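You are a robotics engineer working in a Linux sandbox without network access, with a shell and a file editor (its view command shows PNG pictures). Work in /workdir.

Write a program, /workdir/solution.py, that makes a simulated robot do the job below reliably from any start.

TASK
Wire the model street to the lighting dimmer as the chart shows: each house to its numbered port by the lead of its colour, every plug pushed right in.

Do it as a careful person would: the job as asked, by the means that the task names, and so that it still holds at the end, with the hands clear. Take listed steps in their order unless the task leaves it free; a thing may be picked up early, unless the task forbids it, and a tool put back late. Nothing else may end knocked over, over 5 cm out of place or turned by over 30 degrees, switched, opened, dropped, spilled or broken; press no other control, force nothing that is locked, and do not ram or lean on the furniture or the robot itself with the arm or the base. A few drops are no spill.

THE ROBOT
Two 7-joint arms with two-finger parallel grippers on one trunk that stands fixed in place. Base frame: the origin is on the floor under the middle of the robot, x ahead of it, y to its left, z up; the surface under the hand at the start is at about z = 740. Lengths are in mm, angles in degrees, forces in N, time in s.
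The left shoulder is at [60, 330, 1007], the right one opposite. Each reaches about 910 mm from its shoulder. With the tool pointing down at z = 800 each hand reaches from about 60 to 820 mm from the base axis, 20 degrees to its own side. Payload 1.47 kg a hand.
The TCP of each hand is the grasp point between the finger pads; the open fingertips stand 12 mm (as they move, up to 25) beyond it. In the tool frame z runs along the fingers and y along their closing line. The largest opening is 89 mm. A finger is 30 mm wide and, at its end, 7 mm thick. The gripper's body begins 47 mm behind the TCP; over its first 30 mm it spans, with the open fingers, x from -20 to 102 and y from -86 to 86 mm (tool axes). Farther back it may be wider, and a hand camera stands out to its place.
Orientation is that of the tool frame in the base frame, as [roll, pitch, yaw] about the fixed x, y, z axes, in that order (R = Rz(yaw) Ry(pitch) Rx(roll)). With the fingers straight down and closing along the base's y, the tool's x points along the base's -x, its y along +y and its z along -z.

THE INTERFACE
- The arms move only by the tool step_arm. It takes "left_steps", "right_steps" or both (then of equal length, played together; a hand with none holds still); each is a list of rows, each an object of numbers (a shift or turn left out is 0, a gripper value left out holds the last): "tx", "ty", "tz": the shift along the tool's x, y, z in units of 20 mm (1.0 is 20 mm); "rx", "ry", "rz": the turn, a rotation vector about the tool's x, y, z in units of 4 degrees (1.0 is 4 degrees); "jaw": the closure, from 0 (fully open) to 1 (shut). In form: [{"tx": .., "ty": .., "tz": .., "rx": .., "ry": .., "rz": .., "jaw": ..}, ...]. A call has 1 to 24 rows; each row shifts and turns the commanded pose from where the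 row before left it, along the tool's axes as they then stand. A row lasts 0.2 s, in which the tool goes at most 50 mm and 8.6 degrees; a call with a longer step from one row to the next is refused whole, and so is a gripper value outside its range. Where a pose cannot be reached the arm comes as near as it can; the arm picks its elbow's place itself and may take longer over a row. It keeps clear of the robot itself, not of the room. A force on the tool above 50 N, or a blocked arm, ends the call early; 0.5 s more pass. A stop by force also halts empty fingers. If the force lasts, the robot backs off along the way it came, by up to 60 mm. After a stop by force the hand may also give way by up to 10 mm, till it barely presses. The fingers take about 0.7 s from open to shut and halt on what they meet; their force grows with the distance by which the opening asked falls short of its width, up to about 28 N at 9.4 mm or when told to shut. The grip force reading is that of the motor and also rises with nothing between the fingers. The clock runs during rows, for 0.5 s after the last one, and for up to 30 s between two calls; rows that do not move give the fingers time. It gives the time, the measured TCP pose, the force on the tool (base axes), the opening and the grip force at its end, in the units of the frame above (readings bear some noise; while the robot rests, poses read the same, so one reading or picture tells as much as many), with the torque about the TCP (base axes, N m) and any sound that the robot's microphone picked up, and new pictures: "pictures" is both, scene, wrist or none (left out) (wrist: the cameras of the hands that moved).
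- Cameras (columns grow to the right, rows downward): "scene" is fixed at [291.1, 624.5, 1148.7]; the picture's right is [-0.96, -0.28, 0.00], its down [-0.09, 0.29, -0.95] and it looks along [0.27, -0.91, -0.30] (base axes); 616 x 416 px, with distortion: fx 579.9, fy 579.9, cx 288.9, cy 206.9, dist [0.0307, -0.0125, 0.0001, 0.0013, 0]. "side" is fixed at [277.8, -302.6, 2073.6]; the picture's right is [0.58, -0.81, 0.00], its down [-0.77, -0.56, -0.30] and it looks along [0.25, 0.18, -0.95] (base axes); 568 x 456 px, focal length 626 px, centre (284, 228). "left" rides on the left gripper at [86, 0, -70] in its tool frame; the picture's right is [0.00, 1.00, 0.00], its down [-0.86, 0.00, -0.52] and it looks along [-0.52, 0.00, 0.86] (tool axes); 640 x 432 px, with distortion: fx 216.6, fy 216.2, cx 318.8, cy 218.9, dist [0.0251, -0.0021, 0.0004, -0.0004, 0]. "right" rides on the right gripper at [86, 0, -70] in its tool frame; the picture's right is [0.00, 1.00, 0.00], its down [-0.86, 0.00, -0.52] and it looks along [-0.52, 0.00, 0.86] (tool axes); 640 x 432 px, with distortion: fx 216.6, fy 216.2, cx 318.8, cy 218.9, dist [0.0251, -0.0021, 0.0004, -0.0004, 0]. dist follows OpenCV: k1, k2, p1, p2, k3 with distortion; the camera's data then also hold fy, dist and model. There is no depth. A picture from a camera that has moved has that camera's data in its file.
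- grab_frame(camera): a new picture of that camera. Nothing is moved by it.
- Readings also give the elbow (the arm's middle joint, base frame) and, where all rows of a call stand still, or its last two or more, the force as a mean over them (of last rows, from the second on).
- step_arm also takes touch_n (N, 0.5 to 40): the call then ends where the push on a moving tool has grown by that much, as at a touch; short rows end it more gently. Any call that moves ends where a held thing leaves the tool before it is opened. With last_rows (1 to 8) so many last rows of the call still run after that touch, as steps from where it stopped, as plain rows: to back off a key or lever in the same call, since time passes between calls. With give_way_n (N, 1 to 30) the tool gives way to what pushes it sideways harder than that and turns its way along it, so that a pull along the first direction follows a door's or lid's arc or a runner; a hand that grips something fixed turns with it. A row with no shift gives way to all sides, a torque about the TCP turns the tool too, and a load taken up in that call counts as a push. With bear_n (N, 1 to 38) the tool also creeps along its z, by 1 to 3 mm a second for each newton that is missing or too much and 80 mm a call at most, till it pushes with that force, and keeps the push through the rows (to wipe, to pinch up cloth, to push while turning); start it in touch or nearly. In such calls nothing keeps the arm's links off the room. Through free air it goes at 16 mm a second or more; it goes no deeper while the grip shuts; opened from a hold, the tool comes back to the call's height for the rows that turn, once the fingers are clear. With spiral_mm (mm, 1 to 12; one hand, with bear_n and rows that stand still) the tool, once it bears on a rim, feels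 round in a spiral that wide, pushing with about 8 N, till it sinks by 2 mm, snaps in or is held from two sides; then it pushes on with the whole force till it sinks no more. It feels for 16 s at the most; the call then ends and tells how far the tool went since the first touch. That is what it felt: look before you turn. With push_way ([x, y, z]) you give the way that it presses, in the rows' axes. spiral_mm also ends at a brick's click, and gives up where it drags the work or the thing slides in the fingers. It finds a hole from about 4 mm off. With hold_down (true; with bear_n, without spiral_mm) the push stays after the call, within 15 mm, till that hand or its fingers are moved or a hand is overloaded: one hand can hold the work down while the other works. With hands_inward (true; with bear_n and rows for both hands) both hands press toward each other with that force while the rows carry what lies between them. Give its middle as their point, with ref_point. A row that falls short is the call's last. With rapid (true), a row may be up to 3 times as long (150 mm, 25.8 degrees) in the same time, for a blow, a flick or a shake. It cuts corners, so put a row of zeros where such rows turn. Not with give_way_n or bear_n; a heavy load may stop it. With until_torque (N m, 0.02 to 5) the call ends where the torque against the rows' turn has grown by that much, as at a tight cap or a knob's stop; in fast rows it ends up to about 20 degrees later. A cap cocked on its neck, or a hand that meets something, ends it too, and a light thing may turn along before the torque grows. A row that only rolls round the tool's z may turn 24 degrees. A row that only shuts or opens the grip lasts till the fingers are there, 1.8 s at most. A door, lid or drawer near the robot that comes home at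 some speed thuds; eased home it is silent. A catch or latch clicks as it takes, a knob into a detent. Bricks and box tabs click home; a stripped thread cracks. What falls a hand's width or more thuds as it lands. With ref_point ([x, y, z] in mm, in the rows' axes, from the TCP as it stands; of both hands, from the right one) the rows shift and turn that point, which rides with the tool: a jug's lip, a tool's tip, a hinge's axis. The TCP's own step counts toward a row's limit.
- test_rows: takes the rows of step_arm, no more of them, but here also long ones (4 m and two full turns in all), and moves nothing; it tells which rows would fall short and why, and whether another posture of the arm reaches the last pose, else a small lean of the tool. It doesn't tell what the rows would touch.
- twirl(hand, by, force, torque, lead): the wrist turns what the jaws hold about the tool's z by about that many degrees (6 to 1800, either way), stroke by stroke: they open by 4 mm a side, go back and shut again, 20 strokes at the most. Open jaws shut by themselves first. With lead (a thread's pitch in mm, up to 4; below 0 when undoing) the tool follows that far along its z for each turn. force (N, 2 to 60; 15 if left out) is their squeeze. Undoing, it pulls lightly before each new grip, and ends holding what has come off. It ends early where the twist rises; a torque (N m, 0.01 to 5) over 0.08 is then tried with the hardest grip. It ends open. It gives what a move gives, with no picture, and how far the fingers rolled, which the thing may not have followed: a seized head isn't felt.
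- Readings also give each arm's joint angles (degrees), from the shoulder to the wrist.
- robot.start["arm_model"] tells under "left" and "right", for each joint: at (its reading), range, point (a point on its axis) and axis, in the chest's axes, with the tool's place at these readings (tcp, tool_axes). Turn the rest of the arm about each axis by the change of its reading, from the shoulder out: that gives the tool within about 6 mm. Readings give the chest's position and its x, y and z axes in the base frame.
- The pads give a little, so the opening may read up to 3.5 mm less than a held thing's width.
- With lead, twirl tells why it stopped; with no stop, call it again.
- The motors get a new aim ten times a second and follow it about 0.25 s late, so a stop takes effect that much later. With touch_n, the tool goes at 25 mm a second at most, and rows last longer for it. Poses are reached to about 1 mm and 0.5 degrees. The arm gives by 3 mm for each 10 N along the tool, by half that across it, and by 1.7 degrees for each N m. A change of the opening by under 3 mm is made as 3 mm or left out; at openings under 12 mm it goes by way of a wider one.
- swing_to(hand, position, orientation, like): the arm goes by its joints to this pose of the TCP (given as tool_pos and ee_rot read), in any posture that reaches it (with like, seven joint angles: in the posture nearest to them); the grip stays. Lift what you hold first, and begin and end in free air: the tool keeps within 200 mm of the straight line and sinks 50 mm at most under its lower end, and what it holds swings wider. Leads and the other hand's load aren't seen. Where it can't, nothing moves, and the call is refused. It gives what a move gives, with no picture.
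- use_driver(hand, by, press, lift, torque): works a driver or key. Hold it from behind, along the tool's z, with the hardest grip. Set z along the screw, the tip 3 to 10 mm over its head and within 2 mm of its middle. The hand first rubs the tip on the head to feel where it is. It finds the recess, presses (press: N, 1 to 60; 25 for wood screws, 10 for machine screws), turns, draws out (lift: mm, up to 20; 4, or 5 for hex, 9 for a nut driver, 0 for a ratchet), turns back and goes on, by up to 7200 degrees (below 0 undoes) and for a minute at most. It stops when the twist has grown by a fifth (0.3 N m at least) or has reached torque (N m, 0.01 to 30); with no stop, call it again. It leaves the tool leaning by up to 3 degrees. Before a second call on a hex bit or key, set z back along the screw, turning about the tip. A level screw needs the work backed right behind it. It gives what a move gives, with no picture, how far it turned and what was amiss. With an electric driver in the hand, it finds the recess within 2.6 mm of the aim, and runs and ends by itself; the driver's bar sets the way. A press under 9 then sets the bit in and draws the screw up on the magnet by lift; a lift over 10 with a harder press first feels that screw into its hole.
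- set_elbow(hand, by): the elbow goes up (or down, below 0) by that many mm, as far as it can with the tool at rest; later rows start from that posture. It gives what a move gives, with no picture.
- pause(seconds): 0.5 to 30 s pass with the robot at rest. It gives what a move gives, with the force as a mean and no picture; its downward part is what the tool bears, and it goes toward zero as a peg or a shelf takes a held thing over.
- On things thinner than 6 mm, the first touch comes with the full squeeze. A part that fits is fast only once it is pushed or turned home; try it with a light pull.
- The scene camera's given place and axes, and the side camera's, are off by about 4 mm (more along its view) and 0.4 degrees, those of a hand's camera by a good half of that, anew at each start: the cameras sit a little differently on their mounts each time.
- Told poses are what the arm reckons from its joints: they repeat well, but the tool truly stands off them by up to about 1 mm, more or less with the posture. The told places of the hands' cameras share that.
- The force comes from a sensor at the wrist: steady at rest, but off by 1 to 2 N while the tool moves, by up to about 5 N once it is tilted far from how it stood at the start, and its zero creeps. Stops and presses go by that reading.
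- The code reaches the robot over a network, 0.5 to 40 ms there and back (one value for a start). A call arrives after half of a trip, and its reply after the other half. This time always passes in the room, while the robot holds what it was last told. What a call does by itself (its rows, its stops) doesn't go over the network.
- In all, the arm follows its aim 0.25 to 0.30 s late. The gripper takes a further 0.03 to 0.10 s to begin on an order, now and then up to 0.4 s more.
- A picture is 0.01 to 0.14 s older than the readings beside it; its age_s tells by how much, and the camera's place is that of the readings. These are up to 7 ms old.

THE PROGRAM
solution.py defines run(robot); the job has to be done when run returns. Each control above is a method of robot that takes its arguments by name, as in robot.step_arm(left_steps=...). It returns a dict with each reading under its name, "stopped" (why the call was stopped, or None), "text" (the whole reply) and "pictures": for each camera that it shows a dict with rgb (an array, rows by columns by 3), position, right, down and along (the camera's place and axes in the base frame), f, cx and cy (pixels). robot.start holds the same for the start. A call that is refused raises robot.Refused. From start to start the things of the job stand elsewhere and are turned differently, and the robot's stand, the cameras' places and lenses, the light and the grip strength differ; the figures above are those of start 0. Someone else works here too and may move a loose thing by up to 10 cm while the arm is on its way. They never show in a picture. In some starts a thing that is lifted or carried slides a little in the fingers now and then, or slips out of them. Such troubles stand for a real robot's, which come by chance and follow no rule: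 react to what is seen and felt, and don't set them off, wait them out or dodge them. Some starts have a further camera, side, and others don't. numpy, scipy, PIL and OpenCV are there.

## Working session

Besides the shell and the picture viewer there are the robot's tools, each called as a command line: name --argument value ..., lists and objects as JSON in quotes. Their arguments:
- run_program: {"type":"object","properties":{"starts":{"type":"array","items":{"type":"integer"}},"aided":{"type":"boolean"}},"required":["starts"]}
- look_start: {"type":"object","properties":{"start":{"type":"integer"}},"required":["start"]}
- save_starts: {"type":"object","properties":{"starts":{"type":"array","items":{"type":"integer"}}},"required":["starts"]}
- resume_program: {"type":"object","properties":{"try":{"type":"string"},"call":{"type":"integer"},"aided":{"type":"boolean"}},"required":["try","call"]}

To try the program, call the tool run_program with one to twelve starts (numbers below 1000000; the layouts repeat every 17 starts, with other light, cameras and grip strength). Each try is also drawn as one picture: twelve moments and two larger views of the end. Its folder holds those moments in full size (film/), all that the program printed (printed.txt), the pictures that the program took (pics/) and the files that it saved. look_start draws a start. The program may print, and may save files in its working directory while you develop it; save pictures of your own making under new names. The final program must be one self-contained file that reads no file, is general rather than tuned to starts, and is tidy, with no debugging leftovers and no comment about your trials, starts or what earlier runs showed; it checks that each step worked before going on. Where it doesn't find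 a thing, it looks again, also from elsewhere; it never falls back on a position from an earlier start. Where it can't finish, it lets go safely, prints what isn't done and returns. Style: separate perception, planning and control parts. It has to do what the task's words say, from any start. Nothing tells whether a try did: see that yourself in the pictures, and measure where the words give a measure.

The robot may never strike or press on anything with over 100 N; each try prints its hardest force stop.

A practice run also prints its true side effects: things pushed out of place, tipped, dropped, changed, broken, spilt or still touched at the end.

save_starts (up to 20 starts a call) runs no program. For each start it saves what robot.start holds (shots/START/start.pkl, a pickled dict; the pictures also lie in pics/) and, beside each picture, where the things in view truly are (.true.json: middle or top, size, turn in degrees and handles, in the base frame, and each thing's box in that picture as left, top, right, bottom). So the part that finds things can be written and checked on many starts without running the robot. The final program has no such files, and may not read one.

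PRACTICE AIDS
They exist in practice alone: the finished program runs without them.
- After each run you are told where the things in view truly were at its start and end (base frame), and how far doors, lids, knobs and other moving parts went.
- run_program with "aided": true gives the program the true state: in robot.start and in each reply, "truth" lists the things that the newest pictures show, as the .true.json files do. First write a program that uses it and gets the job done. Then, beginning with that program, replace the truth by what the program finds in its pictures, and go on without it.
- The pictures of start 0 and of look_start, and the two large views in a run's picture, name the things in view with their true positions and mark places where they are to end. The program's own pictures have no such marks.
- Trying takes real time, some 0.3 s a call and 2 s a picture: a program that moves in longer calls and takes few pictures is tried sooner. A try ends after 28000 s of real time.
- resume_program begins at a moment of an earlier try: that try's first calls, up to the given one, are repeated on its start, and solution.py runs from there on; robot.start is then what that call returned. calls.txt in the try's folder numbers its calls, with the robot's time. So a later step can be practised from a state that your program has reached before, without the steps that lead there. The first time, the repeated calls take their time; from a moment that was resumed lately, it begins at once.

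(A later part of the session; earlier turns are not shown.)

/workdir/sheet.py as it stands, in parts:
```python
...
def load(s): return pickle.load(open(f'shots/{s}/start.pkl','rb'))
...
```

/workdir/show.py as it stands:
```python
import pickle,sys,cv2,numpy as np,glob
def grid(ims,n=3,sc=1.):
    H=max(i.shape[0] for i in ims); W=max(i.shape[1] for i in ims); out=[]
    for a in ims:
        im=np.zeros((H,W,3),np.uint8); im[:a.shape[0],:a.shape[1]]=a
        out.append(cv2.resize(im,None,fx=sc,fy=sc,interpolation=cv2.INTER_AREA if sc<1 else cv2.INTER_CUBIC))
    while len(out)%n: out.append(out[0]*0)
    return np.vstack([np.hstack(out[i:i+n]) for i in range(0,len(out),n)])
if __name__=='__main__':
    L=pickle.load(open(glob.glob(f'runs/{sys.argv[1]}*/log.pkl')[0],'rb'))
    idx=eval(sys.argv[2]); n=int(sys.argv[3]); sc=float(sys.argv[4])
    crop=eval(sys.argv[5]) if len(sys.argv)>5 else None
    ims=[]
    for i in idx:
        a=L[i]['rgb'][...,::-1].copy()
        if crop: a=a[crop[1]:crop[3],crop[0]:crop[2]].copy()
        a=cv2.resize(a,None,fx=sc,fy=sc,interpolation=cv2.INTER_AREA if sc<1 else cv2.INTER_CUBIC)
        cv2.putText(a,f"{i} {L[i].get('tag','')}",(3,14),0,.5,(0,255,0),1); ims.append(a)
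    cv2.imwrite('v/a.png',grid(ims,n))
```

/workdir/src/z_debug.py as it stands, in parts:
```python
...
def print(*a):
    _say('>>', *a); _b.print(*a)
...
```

```bash
cd /workdir && cat dev.py sh.py tr.sh lay.py; ls runs runs/013* | head -60; cat src/b2_sockets.py | head -100
```

```text
import pickle,glob,cv2,numpy as np,time,sys
from show import grid
np.set_printoptions(precision=1,suppress=True,linewidth=200)
def src(*names):
    fs=sorted(glob.glob('/workdir/src/[a-y]*.py'))
    return ''.join(open(f).read() for f in fs)
exec(src())
def log(run,s=''): return pickle.load(open(glob.glob(f'/workdir/runs/{run}_start{s}*/log.pkl' if s=='' else f'/workdir/runs/{run}_start{s}/log.pkl')[0],'rb'))
def start(s): return pickle.load(open(f'/workdir/shots/{s%17}/start.pkl','rb'))
def mkview(l,mount=CAMERA_MOUNT,white=(1,1,1)): return View(l,l['tcp'],l['tool'],l['opening'],mount,white)
def bgr(l): return np.ascontiguousarray(l['rgb'][...,::-1])
def things(l):
    T=l['truth']; return T['things'] if isinstance(T,dict) else T
class Run:
    def __init__(s,run,st):
        s.L=log(run,st); j=pickle.load(open(f'/workdir/runs/{run}_start{st}/job.pkl','rb')); s.mount,s.white=j['mount'],j['white']
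        s.rows=[[Socket(c,h) for c,h in r] for r in j['rows']]; s.room=Room(j['wall'],s.rows); s.conn=j['conn']
    def view(s,i): return mkview(s.L[i],s.mount,s.white)
    def tagged(s,*t): return [i for i,l in enumerate(s.L) if l['tag'] in t]
    def plugs(s,i):
        return [Plug(t['name'].split()[0],np.array(t['centre']),wrap(t['yaw']+90),90-t['tilt']) for t in things(s.L[i]) if 'plug' in t['name']]
    def held(s,i):
        l=s.L[i]; return min(s.plugs(i),key=lambda p:np.linalg.norm(p.centre-l['tcp']))
    def crop(s,i,box=(270,110,370,290),z=3,gain=1.0,label=''):
        im=bgr(s.L[i])[box[1]:box[3],box[0]:box[2]]; im=np.clip(cv2.resize(im,None,fx=z,fy=z,interpolation=cv2.INTER_CUBIC)*gain,0,255).astype(np.uint8)
        im=np.ascontiguousarray(im[::-1,::-1]); cv2.putText(im,f'{i} {label}',(3,14),0,.5,(255,255,255),1); return im
def sheet(ims,n,name='a'):
    ims=list(ims)+[0*ims[0]]*(-len(ims)%n); cv2.imwrite(f'/workdir/v/{name}.png',np.vstack([np.hstack(ims[i:i+n]) for i in range(0,len(ims),n)]))
from dev import *
# sh.py run start tag|indices [first] [count]
R=Run(sys.argv[1],sys.argv[2]); a=sys.argv[3]
I=[int(x) for x in a.split(',')] if a[0].isdigit() else R.tagged(*a.split(','))
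if len(sys.argv)>4: I=I[int(sys.argv[4]):int(sys.argv[4])+int(sys.argv[5])]
def box(i): return (110,20,530,280) if R.L[i]['tag'] not in('plug_in','check_hold') else (180,130,460,330)
n=3 if len(I)>4 else 2
sheet([cv2.resize(R.crop(i,box(i),2,1.15,R.L[i]['tag']),(1500//n,930//n),interpolation=cv2.INTER_AREA) for i in I],n)
#!/bin/sh
# tr.sh run start pattern
grep -E "$3" /workdir/runs/$1_start$2/trace.txt | sed -E "s/, /,/g; s/ q \[[^]]*\]//; s/\['stops so far[^]]*\]//; s/it sank and bears again[^[]*/SANK /; s/^ +//" | cut -c1-${4:-150}
import json,glob,numpy as np,cv2,pickle
def truth(s):
    T={}
    for f in glob.glob(f'/workdir/shots/{s}/pics/*.true.json'):
        for t in json.load(open(f))['things']:
            T[(t['name'],tuple(t['centre']))]=t
    return list(T.values())
if __name__=='__main__':
    print(sorted({t['name'] for s in range(17) for t in truth(s)}))
    for t in truth(0):
        if 'plug' not in t['name'] and 'lead' not in t['name'] and 'card' not in t['name']: print({k:v for k,v in t.items() if k!='box'})
    for s in range(17):
        print(s,[(t['name'][0],int(t['centre'][0]),int(t['centre'][1]),int((t['yaw']+90+180)%360-180)) for t in sorted(truth(s),key=lambda t:t['name']) if 'plug' in t['name']])
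runs:
002_start0
003_start0
004_start0
005_start0
006_start0
007_start0
008_start0
009_start0
010_start1
010_start10
010_start11
010_start13
010_start15
010_start16
010_start3
010_start4
010_start5
010_start7
011_start0
011_start13
012_start13
013_start0
013_start1
013_start10
013_start7

runs/013_start0:
calls.txt
film
film.png
job.pkl
log.pkl
pics
printed.txt
solution.py
trace.txt

runs/013_start1:
calls.txt
film
film.png
job.pkl
log.pkl
pics
printed.txt
solution.py
trace.txt

runs/013_start10:
calls.txt
film
film.png
job.pkl
log.pkl
pics
printed.txt
solution.py
trace.txt



# ---- Sockets --------------------------------------------------------------------------

def ring_template(scale, blur):
    """A light ring with its dark hole on a dark face, at scale mm a pixel."""
    fine = np.arange(-4 * round(10 / scale), 4 * round(10 / scale) + 1) * scale / 4
    radius = np.hypot(*np.meshgrid(fine, fine))
    ring = ((radius > HOLE_RADIUS) & (radius < RING_RADIUS)).astype(np.float32)
    return np.ascontiguousarray(gaussian_filter(ring, 4 * blur / scale)[::4, ::4])


def ring_match(view, plane, template):
    """How much each point of a grid looks like a ring's middle; -1 where that can't be seen."""
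    margin = len(template) // 2
    match = cv2.matchTemplate(view.sample(view.grey, plane), template, cv2.TM_CCOEFF_NORMED)
    size = 2 * round(0.7 * margin) + 1
    seen = cv2.erode(view.sample(view.clear, plane), np.ones((size, size), np.uint8))
    return np.pad(np.where(seen[margin:-margin, margin:-margin] > 0.5, match, -1), margin, constant_values=-1)


def face_grid(socket, across, up):
    """Points on the socket's face, laid out like a picture of it."""
    return socket.centre - across[None, :, None] * socket.left + up[:, None, None] * UP


def find_rings(views):
    """Sweep an upright plane over the table: rings are where two views both show one."""
    xs, ys, zs = np.arange(420.0, 800, 3), np.arange(-560.0, 260), TABLE_Z + np.arange(5.0, 76)
    template, plane = ring_template(1.0, 1.2), np.dstack(np.broadcast_arrays(0.0, ys[None], zs[:, None]))
    volume = np.array([np.sort([ring_match(view, plane + [x, 0, 0], template) for view in views], 0)[-2] for x in xs])
    i, k, j = np.nonzero((volume > 0.55) & (volume == maximum_filter(volume, (9, 9, 9))))
    order = np.argsort(-volume[i, k, j])[:60]
    return np.column_stack([xs[i], ys[j], zs[k]])[order], volume[i, k, j][order]


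def find_socket_rows(views, count=4):
    """The two best level rows of evenly spaced rings, each from left to right; or None."""
    rings, scores = find_rings(views)
    rows = []
    for first, last in itertools.permutations(rings, 2):
        span = first - last
        if not (90 < span[1] < 300 and abs(span[0]) < 0.4 * span[1] and abs(span[2]) < 6):
            continue
        gaps = np.linalg.norm((np.linspace(first, last, count)[:, None] - rings) / [2.5, 1, 1.5], axis=2)
        if gaps.min(1).max() < 4:
            rows.append((scores[gaps.argmin(1)].sum() - 0.03 * gaps.min(1).sum(), first, last))
    chosen = []
    for _, first, last in sorted(rows, key=lambda row: -row[0]):
        if all(first[1] < b[1] - 30 or last[1] > a[1] + 30 for a, b in chosen):
            chosen.append((first, last))
    if len(chosen) < 2:
        return None
    return [socket_row(first, last, count) for first, last in sorted(chosen[:2], key=lambda ends: -ends[0][1])]


def socket_row(first, last, count):
    return [Socket(centre, heading_of(first - last) - 90) for centre in np.linspace(first, last, count)]


def sight_ring(view, socket, reach):
    """The point of the face at which this view shows the socket's ring, and how well it does."""
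    scale = 0.25
    steps = np.arange(-reach - 10, reach + 10.01, scale)
    plane = face_grid(socket, steps, steps)
    match = ring_match(view, plane, ring_template(scale, 0.9 * view.depth(socket.centre) / view.focal[0]))
    best = np.unravel_index(match.argmax(), match.shape)
    return plane[best], match[best]


def refine_row(row, views):
    """Fit a level, evenly spaced row to the rings in all views."""
    for reach in (6, 3):
        sightings = [(view, index, *sight_ring(view, socket, reach))
                     for view in views for index, socket in enumerate(row)]
        sightings = [(view, index, view.project(point)) for view, index, point, match in sightings if match > 0.75]

        def ends(values):
            return np.array([*values[:2], values[4]]), values[2:]

        def misfit(values):
            centres = np.linspace(*ends(values), len(row))
            gaps = [view.project(centres[index]) - pixel for view, index, pixel in sightings]
            return np.concatenate(gaps + [0.02 * (values - guess)])

        guess = np.array([*row[0].centre[:2], *row[-1].centre])
        row = socket_row(*ends(least_squares(misfit, guess, loss="soft_l1", f_scale=0.5).x), len(row))
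    return row
```

View /workdir/start0/pics/000_side.png

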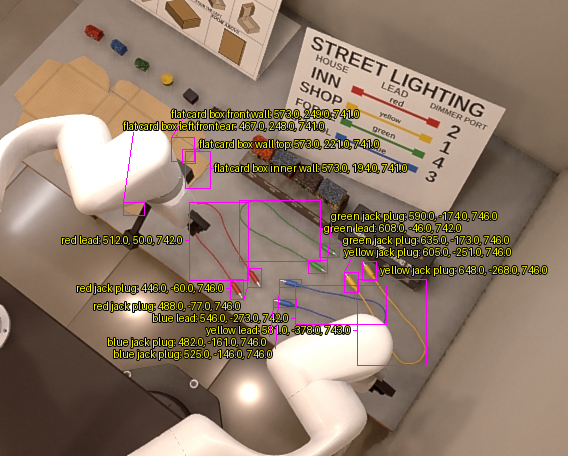

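```bash
cd /workdir && python3 lay.py; nproc; free -g
```

```text
['blue jack plug', 'blue lead', 'flat card box front wall', 'flat card box inner wall', 'flat card box left front ear', 'flat card box wall top', 'green jack plug', 'green lead', 'red jack plug', 'red lead', 'yellow jack plug', 'yellow lead']
0 [('b', 482, -161, 110), ('b', 525, -146, 110), ('g', 635, -173, -88), ('g', 590, -174, -88), ('r', 488, -77, -111), ('r', 446, -60, -111), ('y', 605, -251, 69), ('y', 648, -268, 69)]
1 [('b', 424, -246, 103), ('b', 468, -235, 103), ('g', 553, -89, -119), ('g', 514, -67, -119), ('r', 443, -64, -85), ('r', 398, -68, -85), ('y', 564, -192, 125), ('y', 600, -167, 124)]
2 [('b', 435, -296, 81), ('b', 480, -303, 81), ('g', 647, -22, -113), ('g', 605, -4, -113), ('r', 498, -65, -105), ('r', 454, -53, -105), ('y', 560, -290, 123), ('y', 597, -266, 123)]
3 [('b', 433, -262, 102), ('b', 478, -253, 102), ('g', 593, -142, -89), ('g', 548, -149, -88), ('r', 494, -110, -102), ('r', 457, -89, -110), ('y', 602, -307, 103), ('y', 646, -297, 103)]
4 [('b', 440, -341, 98), ('b', 485, -334, 98), ('g', 510, -158, -88), ('g', 465, -159, -88), ('r', 500, -61, -83), ('r', 455, -66, -83), ('y', 544, -318, 117), ('y', 584, -297, 117)]
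5 [('b', 479, -184, 100), ('b', 525, -175, 101), ('g', 628, -139, -109), ('g', 585, -125, -109), ('r', 500, -87, -79), ('r', 455, -95, -79), ('y', 482, -271, 96), ('y', 527, -267, 96)]
6 [('b', 383, -213, 95), ('b', 428, -209, 95), ('g', 602, -87, -113), ('g', 560, -69, -113), ('r', 440, -82, -63), ('r', 399, -103, -63), ('y', 526, -293, 106), ('y', 569, -280, 106)]
7 [('b', 582, -211, 88), ('b', 628, -212, 88), ('g', 602, -31, -51), ('g', 566, -58, -53), ('r', 514, -47, -112), ('r', 471, -27, -110), ('y', 549, -294, 64), ('y', 589, -313, 64)]
8 [('b', 440, -212, 84), ('b', 485, -217, 84), ('g', 606, -33, -76), ('g', 562, -44, -76), ('r', 497, -108, -97), ('r', 452, -103, -97), ('y', 554, -303, 75), ('y', 597, -315, 75)]
9 [('b', 464, -215, 97), ('b', 509, -210, 95), ('g', 627, -165, -77), ('g', 579, -168, -72), ('r', 499, -112, -124), ('r', 459, -86, -121), ('y', 554, -272, 86), ('y', 599, -277, 80)]
10 [('b', 470, -233, 96), ('b', 515, -225, 88), ('g', 536, -83, -107), ('g', 493, -70, -107), ('r', 409, -84, -111), ('r', 366, -68, -111), ('y', 509, -157, 76), ('y', 555, -166, 84)]
11 [('b', 338, -170, 85), ('b', 383, -174, 85), ('g', 465, -129, -100), ('g', 420, -122, -100), ('r', 366, -65, -88), ('r', 321, -66, -88), ('y', 494, -221, 79), ('y', 538, -229, 79)]
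12 [('b', 467, -175, 111), ('b', 509, -159, 111), ('g', 609, -169, -92), ('g', 563, -168, -92), ('r', 518, -87, -92), ('r', 472, -85, -92), ('y', 578, -268, 89), ('y', 624, -269, 88)]
13 [('b', 432, -238, 58), ('b', 473, -263, 58), ('g', 622, -74, -101), ('g', 578, -66, -101), ('r', 505, -17, -83), ('r', 459, -22, -83), ('y', 617, -167, 83), ('y', 661, -173, 83)]
14 [('b', 486, -165, 121), ('b', 525, -142, 121), ('g', 640, -51, -92), ('g', 595, -49, -93), ('r', 490, -21, -91), ('r', 444, -20, -91), ('y', 597, -285, 64), ('y', 638, -304, 64)]
15 [('b', 439, -375, 92), ('b', 485, -373, 92), ('g', 638, -195, -94), ('g', 592, -192, -94), ('r', 482, -219, -116), ('r', 441, -200, -116), ('y', 529, -366, 101), ('y', 573, -357, 101)]
16 [('b', 446, -335, 103), ('b', 490, -325, 103), ('g', 610, -53, -120), ('g', 571, -30, -120), ('r', 523, 1, -99), ('r', 478, 8, -99), ('y', 572, -228, 52), ('y', 607, -255, 52)]
2
               total        used        free      shared  buff/cache   available
Mem:               3           0           3           0           0           3
Swap:              0           0           0
```

```bash
cd /workdir && python3 sh.py 013 10 survey 0 12 && cp v/a.png v/a10.png && python3 sh.py 013 1 survey 0 12 && cp v/a.png v/a1.png
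```

```text
(no output)
```

View /workdir/v/a10.png

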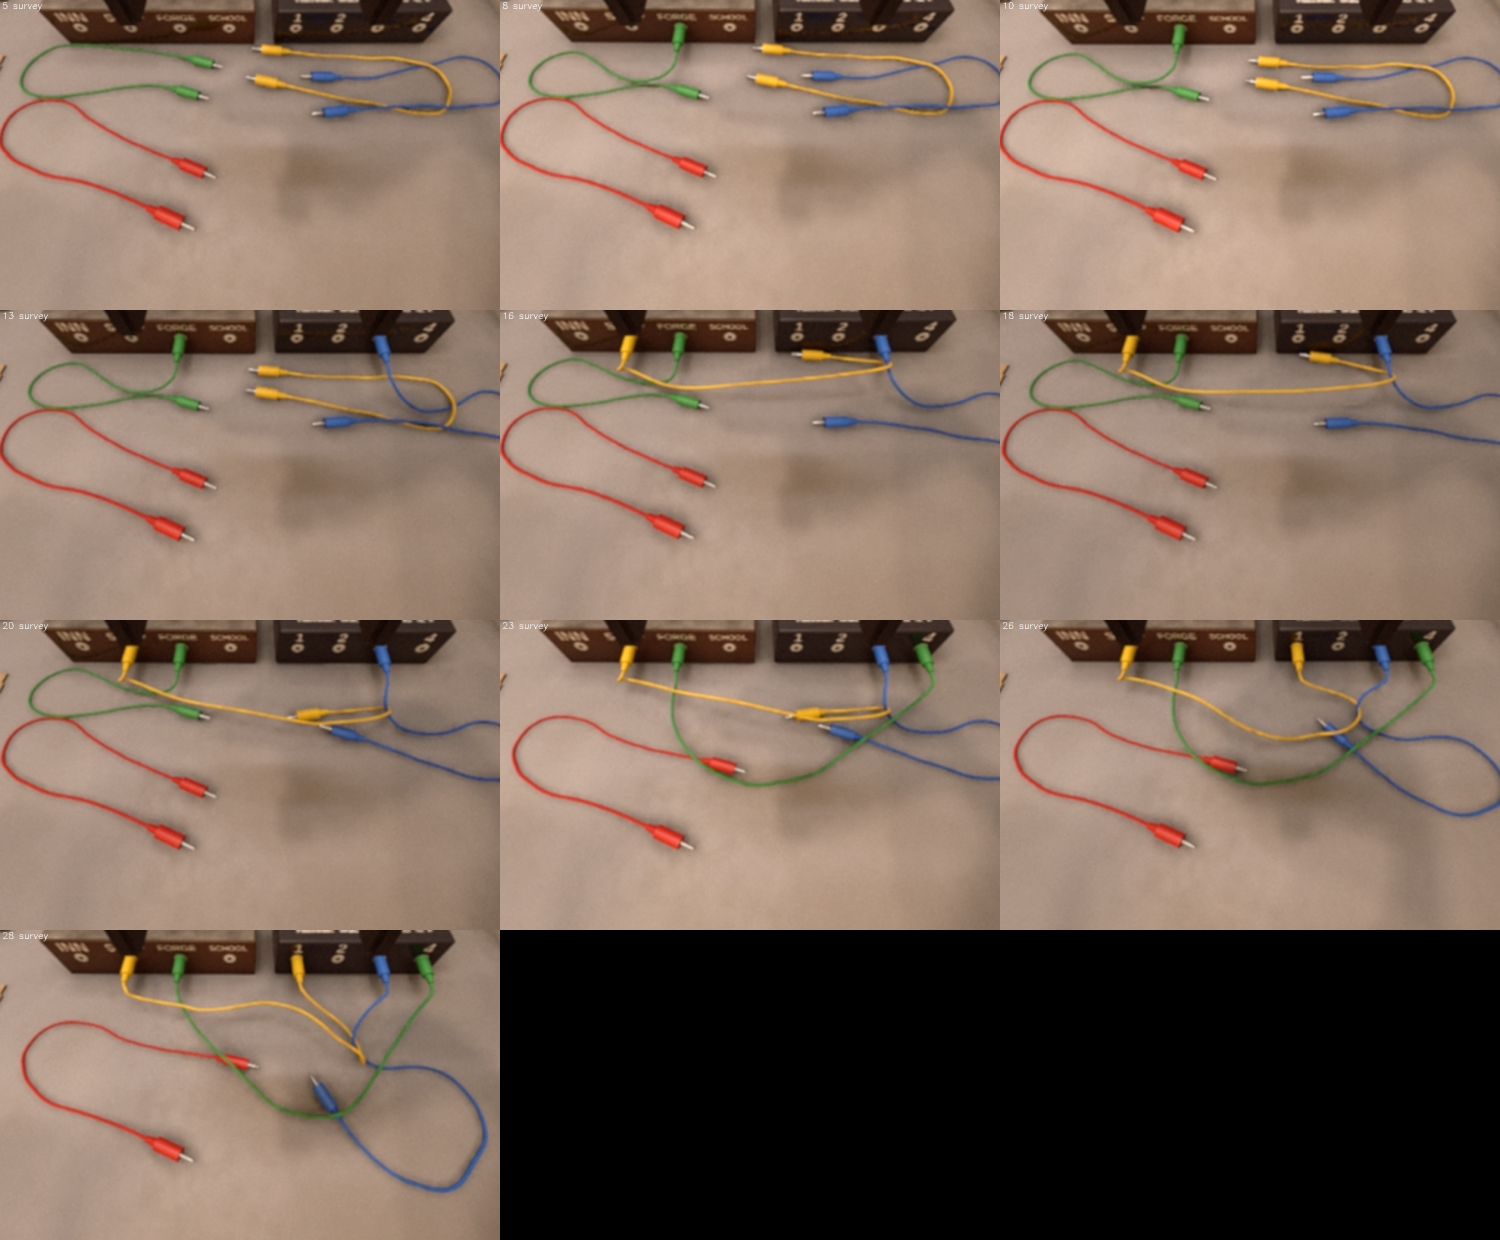

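View /workdir/v/a1.png

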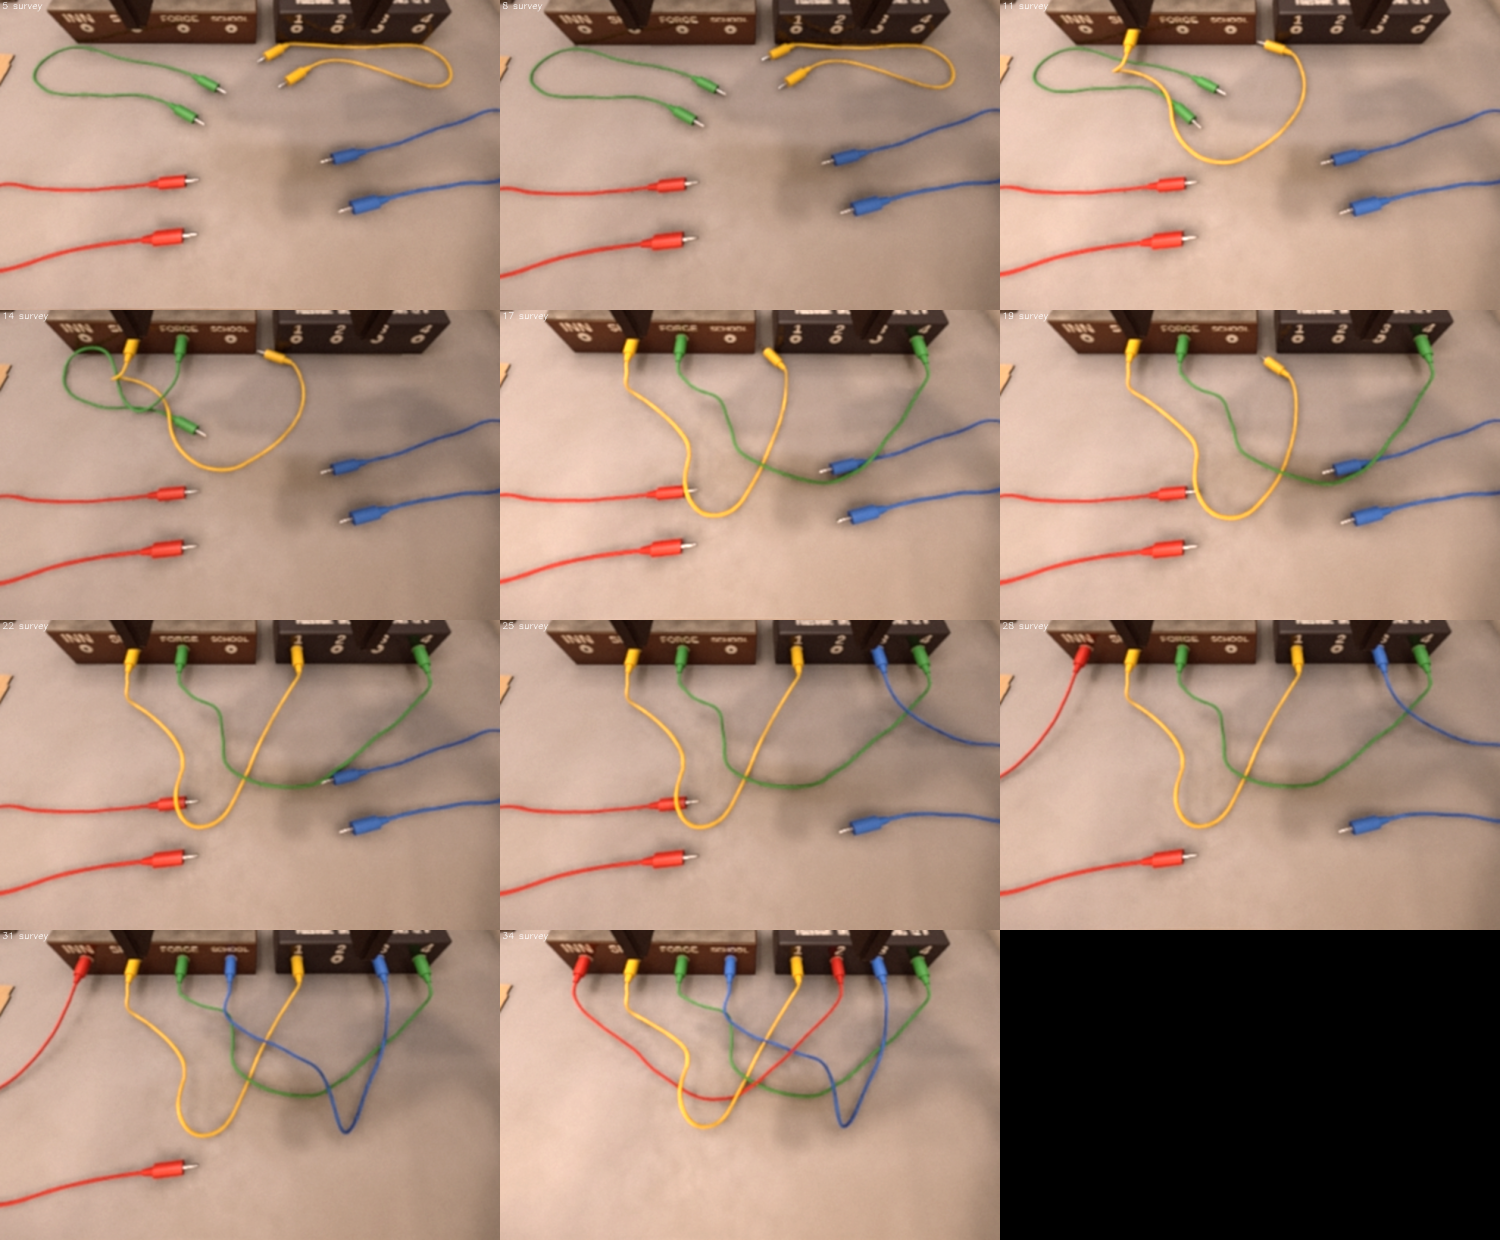

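```bash
cd /workdir && grep -n "pic 28" runs/013_start10/trace.txt; awk '/pic 28/{f=1} f' runs/013_start10/trace.txt | sed -E "s/, /,/g; s/ q \[[^]]*\]//; s/^ +//" | cut -c1-170 | head -50; ls runs/013_start10/film; python3 -c "
from dev import *
import json
for s in (0,10,11):
    print(s,[ (t['name'],t['centre'],t.get('size')) for t in json.load(open(f'shots/{s}/pics/000_scene.true.json'))['things'] if 'lead' in t['name']] if glob.glob(f'shots/{s}/pics/000_scene.true.json') else glob.glob(f'shots/{s}/pics/*'))
"
```

```text
270:   pic 28 survey
pic 28 survey
# survey [[red[367.4,-68.3,746.0] h-111 q0.99,red[447.3,-127.3,746.0] h-102 q0.82,blue[413.3,-214.7,746.0] h29 q0.99]]
# choose_plug [red[447.3,-127.3,746.0] h-102 q0.82,G[449.0,-119.4,769.5,-102.1,0.0,0.0] o24 w12 high firm c3.9]
. go_to_plug 385.2 [449.1,-119.5,944.6,-102.4,0.1,-0.2] F [0,0,0] g 0.1 op 88.4  
. go_to_plug 386.8 [448.3,-119.3,844.2,-101.9,-0.0,0.0] F [0,0,0] g 0.0 op 88.4  
# go_to_plug [red->[570.2,64.4,773.2],0,101.93]
pic 29 look_closely
# look_closely [red[447.2,-126.9,746.0] h-103 q0.98]
. grip 388.1 [448.4,-119.3,844.3,-101.9,-0.0,0.0] F [0,0,0] g 0.1 op 24.5  
. grip 389.6 [448.8,-118.9,783.3,-102.9,0.1,-0.1] F [-1,0,0] g 0.0 op 24.5  
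. grip 391.8 [448.8,-119.0,770.0,-102.4,-0.0,-0.1] F [0,0,1] g 0.1 op 24.5  
. grip 393.1 [449.2,-118.7,770.7,-102.4,-0.0,-0.1] F [0,0,2] g 28.3 op 12.4  
. carry 396.3 [449.5,-118.0,829.2,-102.4,-0.2,0.1] F [2,2,-1] g 27.8 op 12.1  
# pick_up [-8.4,24.7,0.0]
. carry 397.7 [451.3,-96.3,827.1,-90.3,-0.0,0.0] F [0,0,0] g 27.6 op 12.1  the held thing left the tool; the commanded pose is now the 
# free_spot [431.3,-76.3,740.0]
. lay_down 401.6 [432.0,-76.6,780.2,-90.5,-0.1,0.2] F [2,0,1] g 28.2 op 12.1  
. lay_down 403.3 [434.6,-75.1,772.2,-90.4,-0.2,0.6] F [4,0,1] g 28.0 op 2.4 TOUCH 
. lay_down 405.1 [435.5,-75.7,772.9,-90.5,-0.2,0.6] F [0,0,1] g 0.1 op 13.9  
>> Trying again: the cord has caught on something.
. rise 406.3 [435.9,-77.5,847.7,-90.6,0.2,-0.4] F [11,1,-7] g 5.6 op 16.0  
. rise 408.6 [436.5,-83.9,894.2,-91.4,1.9,-3.5] F [12,3,-20] g 1.9 op 66.0  the force on the tool passed its limit at 71 N (the reading 
. travel 410.7 [442.2,-106.1,891.1,-64.5,2.5,-4.3] F [14,5,-20] g 3.6 op 66.5  the force on the tool passed its limit at 56 N (the reading 
>> Trying again: the arm did not get to where it should.
. travel 412.0 [446.6,-116.2,887.5,-48.5,3.0,-4.8] F [16,6,-22] g 4.7 op 66.8  the force on the tool passed its limit at 60 N (the reading 
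>> Trying again: the arm did not get to where it should.
. travel 413.3 [450.0,-121.0,886.8,-40.3,3.6,-4.6] F [18,8,-24] g 3.8 op 66.8  the force on the tool passed its limit at 64 N (the reading 
>> Trying again: the arm did not get to where it should.
. travel 414.4 [453.2,-124.9,886.0,-33.6,4.0,-4.2] F [19,9,-25] g 3.2 op 66.8  the force on the tool passed its limit at 65 N (the reading 
>> Trying again: the arm did not get to where it should.
. travel 415.5 [455.4,-128.2,884.4,-29.0,4.4,-4.3] F [19,10,-24] g 4.3 op 66.8  the force on the tool passed its limit at 67 N (the reading 
>> Trying again: the arm did not get to where it should.
. travel 416.6 [458.5,-128.5,886.4,-25.0,5.1,-4.0] F [21,12,-25] g 4.3 op 66.8  the force on the tool passed its limit at 69 N (the reading 
>> Trying again: the arm did not get to where it should.
. travel 417.6 [459.3,-129.8,883.0,-22.0,5.2,-4.0] F [18,9,-23] g 3.6 op 66.5  the force on the tool passed its limit at 62 N (the reading 
Traceback (most recent call last):
File "solution.py",line 1464,in run
_run(_Spy(robot))
~~~~^^^^^^^^^^^^^
File "solution.py",line 1401,in run
job.wire()
~~~~~~~~^^
File "solution.py",line 1392,in wire
self.survey()
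~~~~~~~~~~~^^
File "solution.py",line 1426,in g
out = f(*a,**k); _say('#',name,_r(out),*([_r(a[1:])] if args else [])); return out
File "solution.py",line 1272,in survey
view = self.look_from(at_height(make_pose(self.room.middle + [shift[0] - 128,shift[1],0]),TRAVEL_Z + 5))
File "solution.py",line 1222,in look_from
00_0s.png
01_22s.png
02_56s.png
03_79s.png
04_97s.png
05_130s.png
06_160s.png
07_203s.png
08_240s.png
09_287s.png
10_366s.png
11_418s.png
0 [('red lead', [512.0, 50.0, 742.0], None), ('yellow lead', [581.0, -378.0, 743.0], None), ('green lead', [608.0, -46.0, 742.0], None), ('blue lead', [546.0, -273.0, 742.0], None)]
10 [('red lead', [433.0, 42.0, 742.0], None), ('yellow lead', [513.0, -287.0, 743.0], None), ('green lead', [529.0, 48.0, 742.0], None), ('blue lead', [505.0, -355.0, 743.0], None)]
11 [('red lead', [340.0, 62.0, 742.0], None), ('yellow lead', [492.0, -350.0, 742.0], None), ('green lead', [464.0, 0.0, 742.0], None), ('blue lead', [351.0, -298.0, 742.0], None)]
```

```bash
cd /workdir && python3 sh.py 013 10 look_closely 0 12
```

```text
(no output)
```

View /workdir/runs/013_start10/film.png

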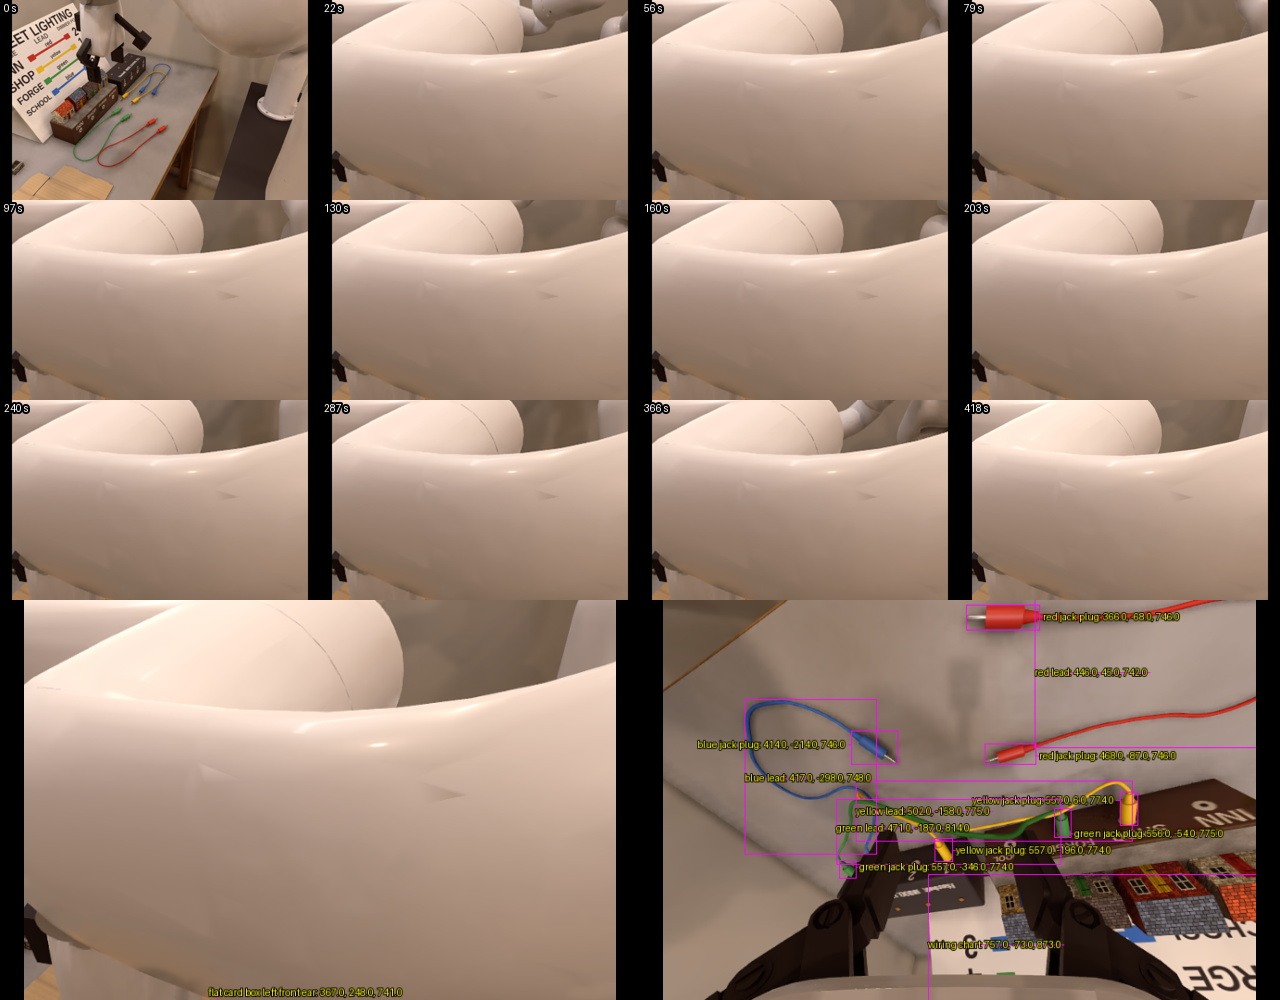

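```bash
cd /workdir && ./tr.sh 013 0 "survey \[|pic .*survey|choose_plug|>>" 220 | head -40; python3 sh.py 013 0 survey 0 6
```

```text
pic 5 survey
# survey [[red[488.0,-75.4,746.0] h-111 q1.00,red[445.6,-58.9,746.0] h-111 q0.99,yellow[601.8,-251.0,746.0] h68 q0.96,yellow[644.9,-267.9,746.0] h65 q0.93,green[587.6,-173.4,746.0] h-88 q1.00,green[632.7,-171.7,746.0] h-
# choose_plug [yellow[644.9,-267.9,746.0] h65 q0.93,G[632.3,-276.5,767.8,65.5,0.0,-20.0] o18 w12 touch firm c3.4]
>> Trying again: the fingers are empty.
pic 8 survey
# survey [[red[488.0,-75.5,746.0] h-111 q1.00,red[445.5,-59.3,746.0] h-111 q0.99,yellow[602.1,-251.4,746.0] h68 q0.95,yellow[645.1,-275.8,746.0] h68 q0.89,green[587.6,-173.3,746.0] h-88 q1.00,green[632.7,-172.1,746.0] h-
# choose_plug [green[632.7,-172.1,746.0] h-87 q0.99,G[624.4,-164.5,767.8,-87.5,0.0,20.0] o18 w12 touch firm c2.1]
pic 11 survey
# survey [[red[445.5,-59.2,746.0] h-111 q1.00,red[488.0,-75.6,746.0] h-111 q0.99,yellow[602.0,-251.2,746.0] h68 q0.96,yellow[644.9,-275.7,746.0] h68 q0.90,green[586.6,-165.9,746.0] h-90 q1.00,blue[523.9,-146.2,746.0] h10
# choose_plug [yellow[644.9,-275.7,746.0] h68 q0.90,G[632.7,-284.7,767.8,67.7,0.0,-20.0] o18 w12 touch firm c3.7]
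pic 14 survey
# survey [[red[445.3,-59.6,746.0] h-111 q1.00,red[487.6,-76.0,746.0] h-111 q1.00,yellow[591.7,-231.4,746.0] h83 q0.60,green[586.5,-166.2,746.0] h-90 q1.00,blue[480.7,-161.5,746.0] h109 q1.00,blue[523.9,-146.4,746.0] h109
# choose_plug [yellow[591.7,-231.4,746.0] h83 q0.60,G[590.7,-239.3,769.5,82.9,0.0,0.0] o24 w12 high firm c1.5]
>> Trying again: the fingers landed on something.
pic 16 survey
# survey [[red[445.8,-59.0,746.0] h-111 q0.99,red[488.2,-75.4,746.0] h-111 q0.99,yellow[592.7,-231.0,746.0] h83 q0.60,yellow[580.8,-305.0,746.0] h-107 q0.58,green[587.6,-165.8,746.0] h-90 q1.00,blue[524.7,-146.0,746.0] h
# choose_plug [green[587.6,-165.8,746.0] h-90 q1.00,G[587.6,-157.8,764.9,-89.5,0.0,0.0] o24 w12 touch firm c0.0]
pic 19 survey
# survey [[red[445.6,-59.5,746.0] h-111 q0.99,red[488.6,-76.2,746.0] h-112 q0.99,blue[525.2,-146.1,746.0] h109 q1.00,blue[481.1,-161.2,746.0] h109 q1.00]]
# choose_plug [blue[525.2,-146.1,746.0] h109 q1.00,G[527.8,-153.6,769.5,108.9,0.0,0.0] o24 w12 high firm c1.5]
pic 22 survey
# survey [[red[445.6,-59.3,746.0] h-111 q0.99,red[488.5,-76.3,746.0] h-112 q0.99,yellow[592.5,-231.1,746.0] h85 q0.63,yellow[584.6,-286.8,746.0] h85 q0.56,blue[481.2,-161.4,746.0] h109 q1.00]]
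# choose_plug [yellow[584.6,-286.8,746.0] h85 q0.56,G[583.8,-294.8,769.5,84.5,0.0,0.0] o24 w12 high firm c2.1]
>> Trying again: the yellow plug is no longer where it was.
pic 24 survey
# survey [[red[488.6,-76.1,746.0] h-112 q1.00,red[445.7,-59.2,746.0] h-111 q0.99,yellow[584.8,-286.1,746.0] h84 q0.57,blue[481.2,-161.3,746.0] h109 q1.00]]
# choose_plug [yellow[584.8,-286.1,746.0] h84 q0.57,G[583.9,-294.0,769.5,83.9,0.0,0.0] o24 w12 high firm c2.2]
>> Trying again: the yellow plug is no longer where it was.
pic 26 survey
# survey [[red[488.5,-76.1,746.0] h-112 q0.99,red[445.5,-59.2,746.0] h-111 q0.99,blue[481.1,-161.3,746.0] h109 q1.00]]
# choose_plug [red[488.5,-76.1,746.0] h-112 q0.99,G[491.5,-68.7,764.9,-112.0,0.0,0.0] o24 w12 touch firm c0.0]
pic 29 survey
# survey [[red[445.8,-59.1,746.0] h-111 q1.00,yellow[584.0,-293.8,746.0] h-101 q0.72,blue[481.5,-161.4,746.0] h110 q1.00]]
# choose_plug [yellow[584.0,-293.8,746.0] h-101 q0.72,G[585.6,-285.9,769.5,-101.3,0.0,0.0] o24 w12 high firm c2.1]
>> Trying again: the yellow plug is no longer where it was.
pic 31 survey
# survey [[red[445.4,-59.2,746.0] h-111 q1.00,yellow[581.8,-299.7,746.0] h-105 q0.67,blue[480.9,-161.4,746.0] h110 q1.00]]
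# choose_plug [yellow[581.8,-299.7,746.0] h-105 q0.67,G[583.9,-292.0,769.5,-104.9,0.0,0.0] o24 w12 high firm c1.6]
>> Trying again: the yellow plug is no longer where it was.
pic 33 survey
```

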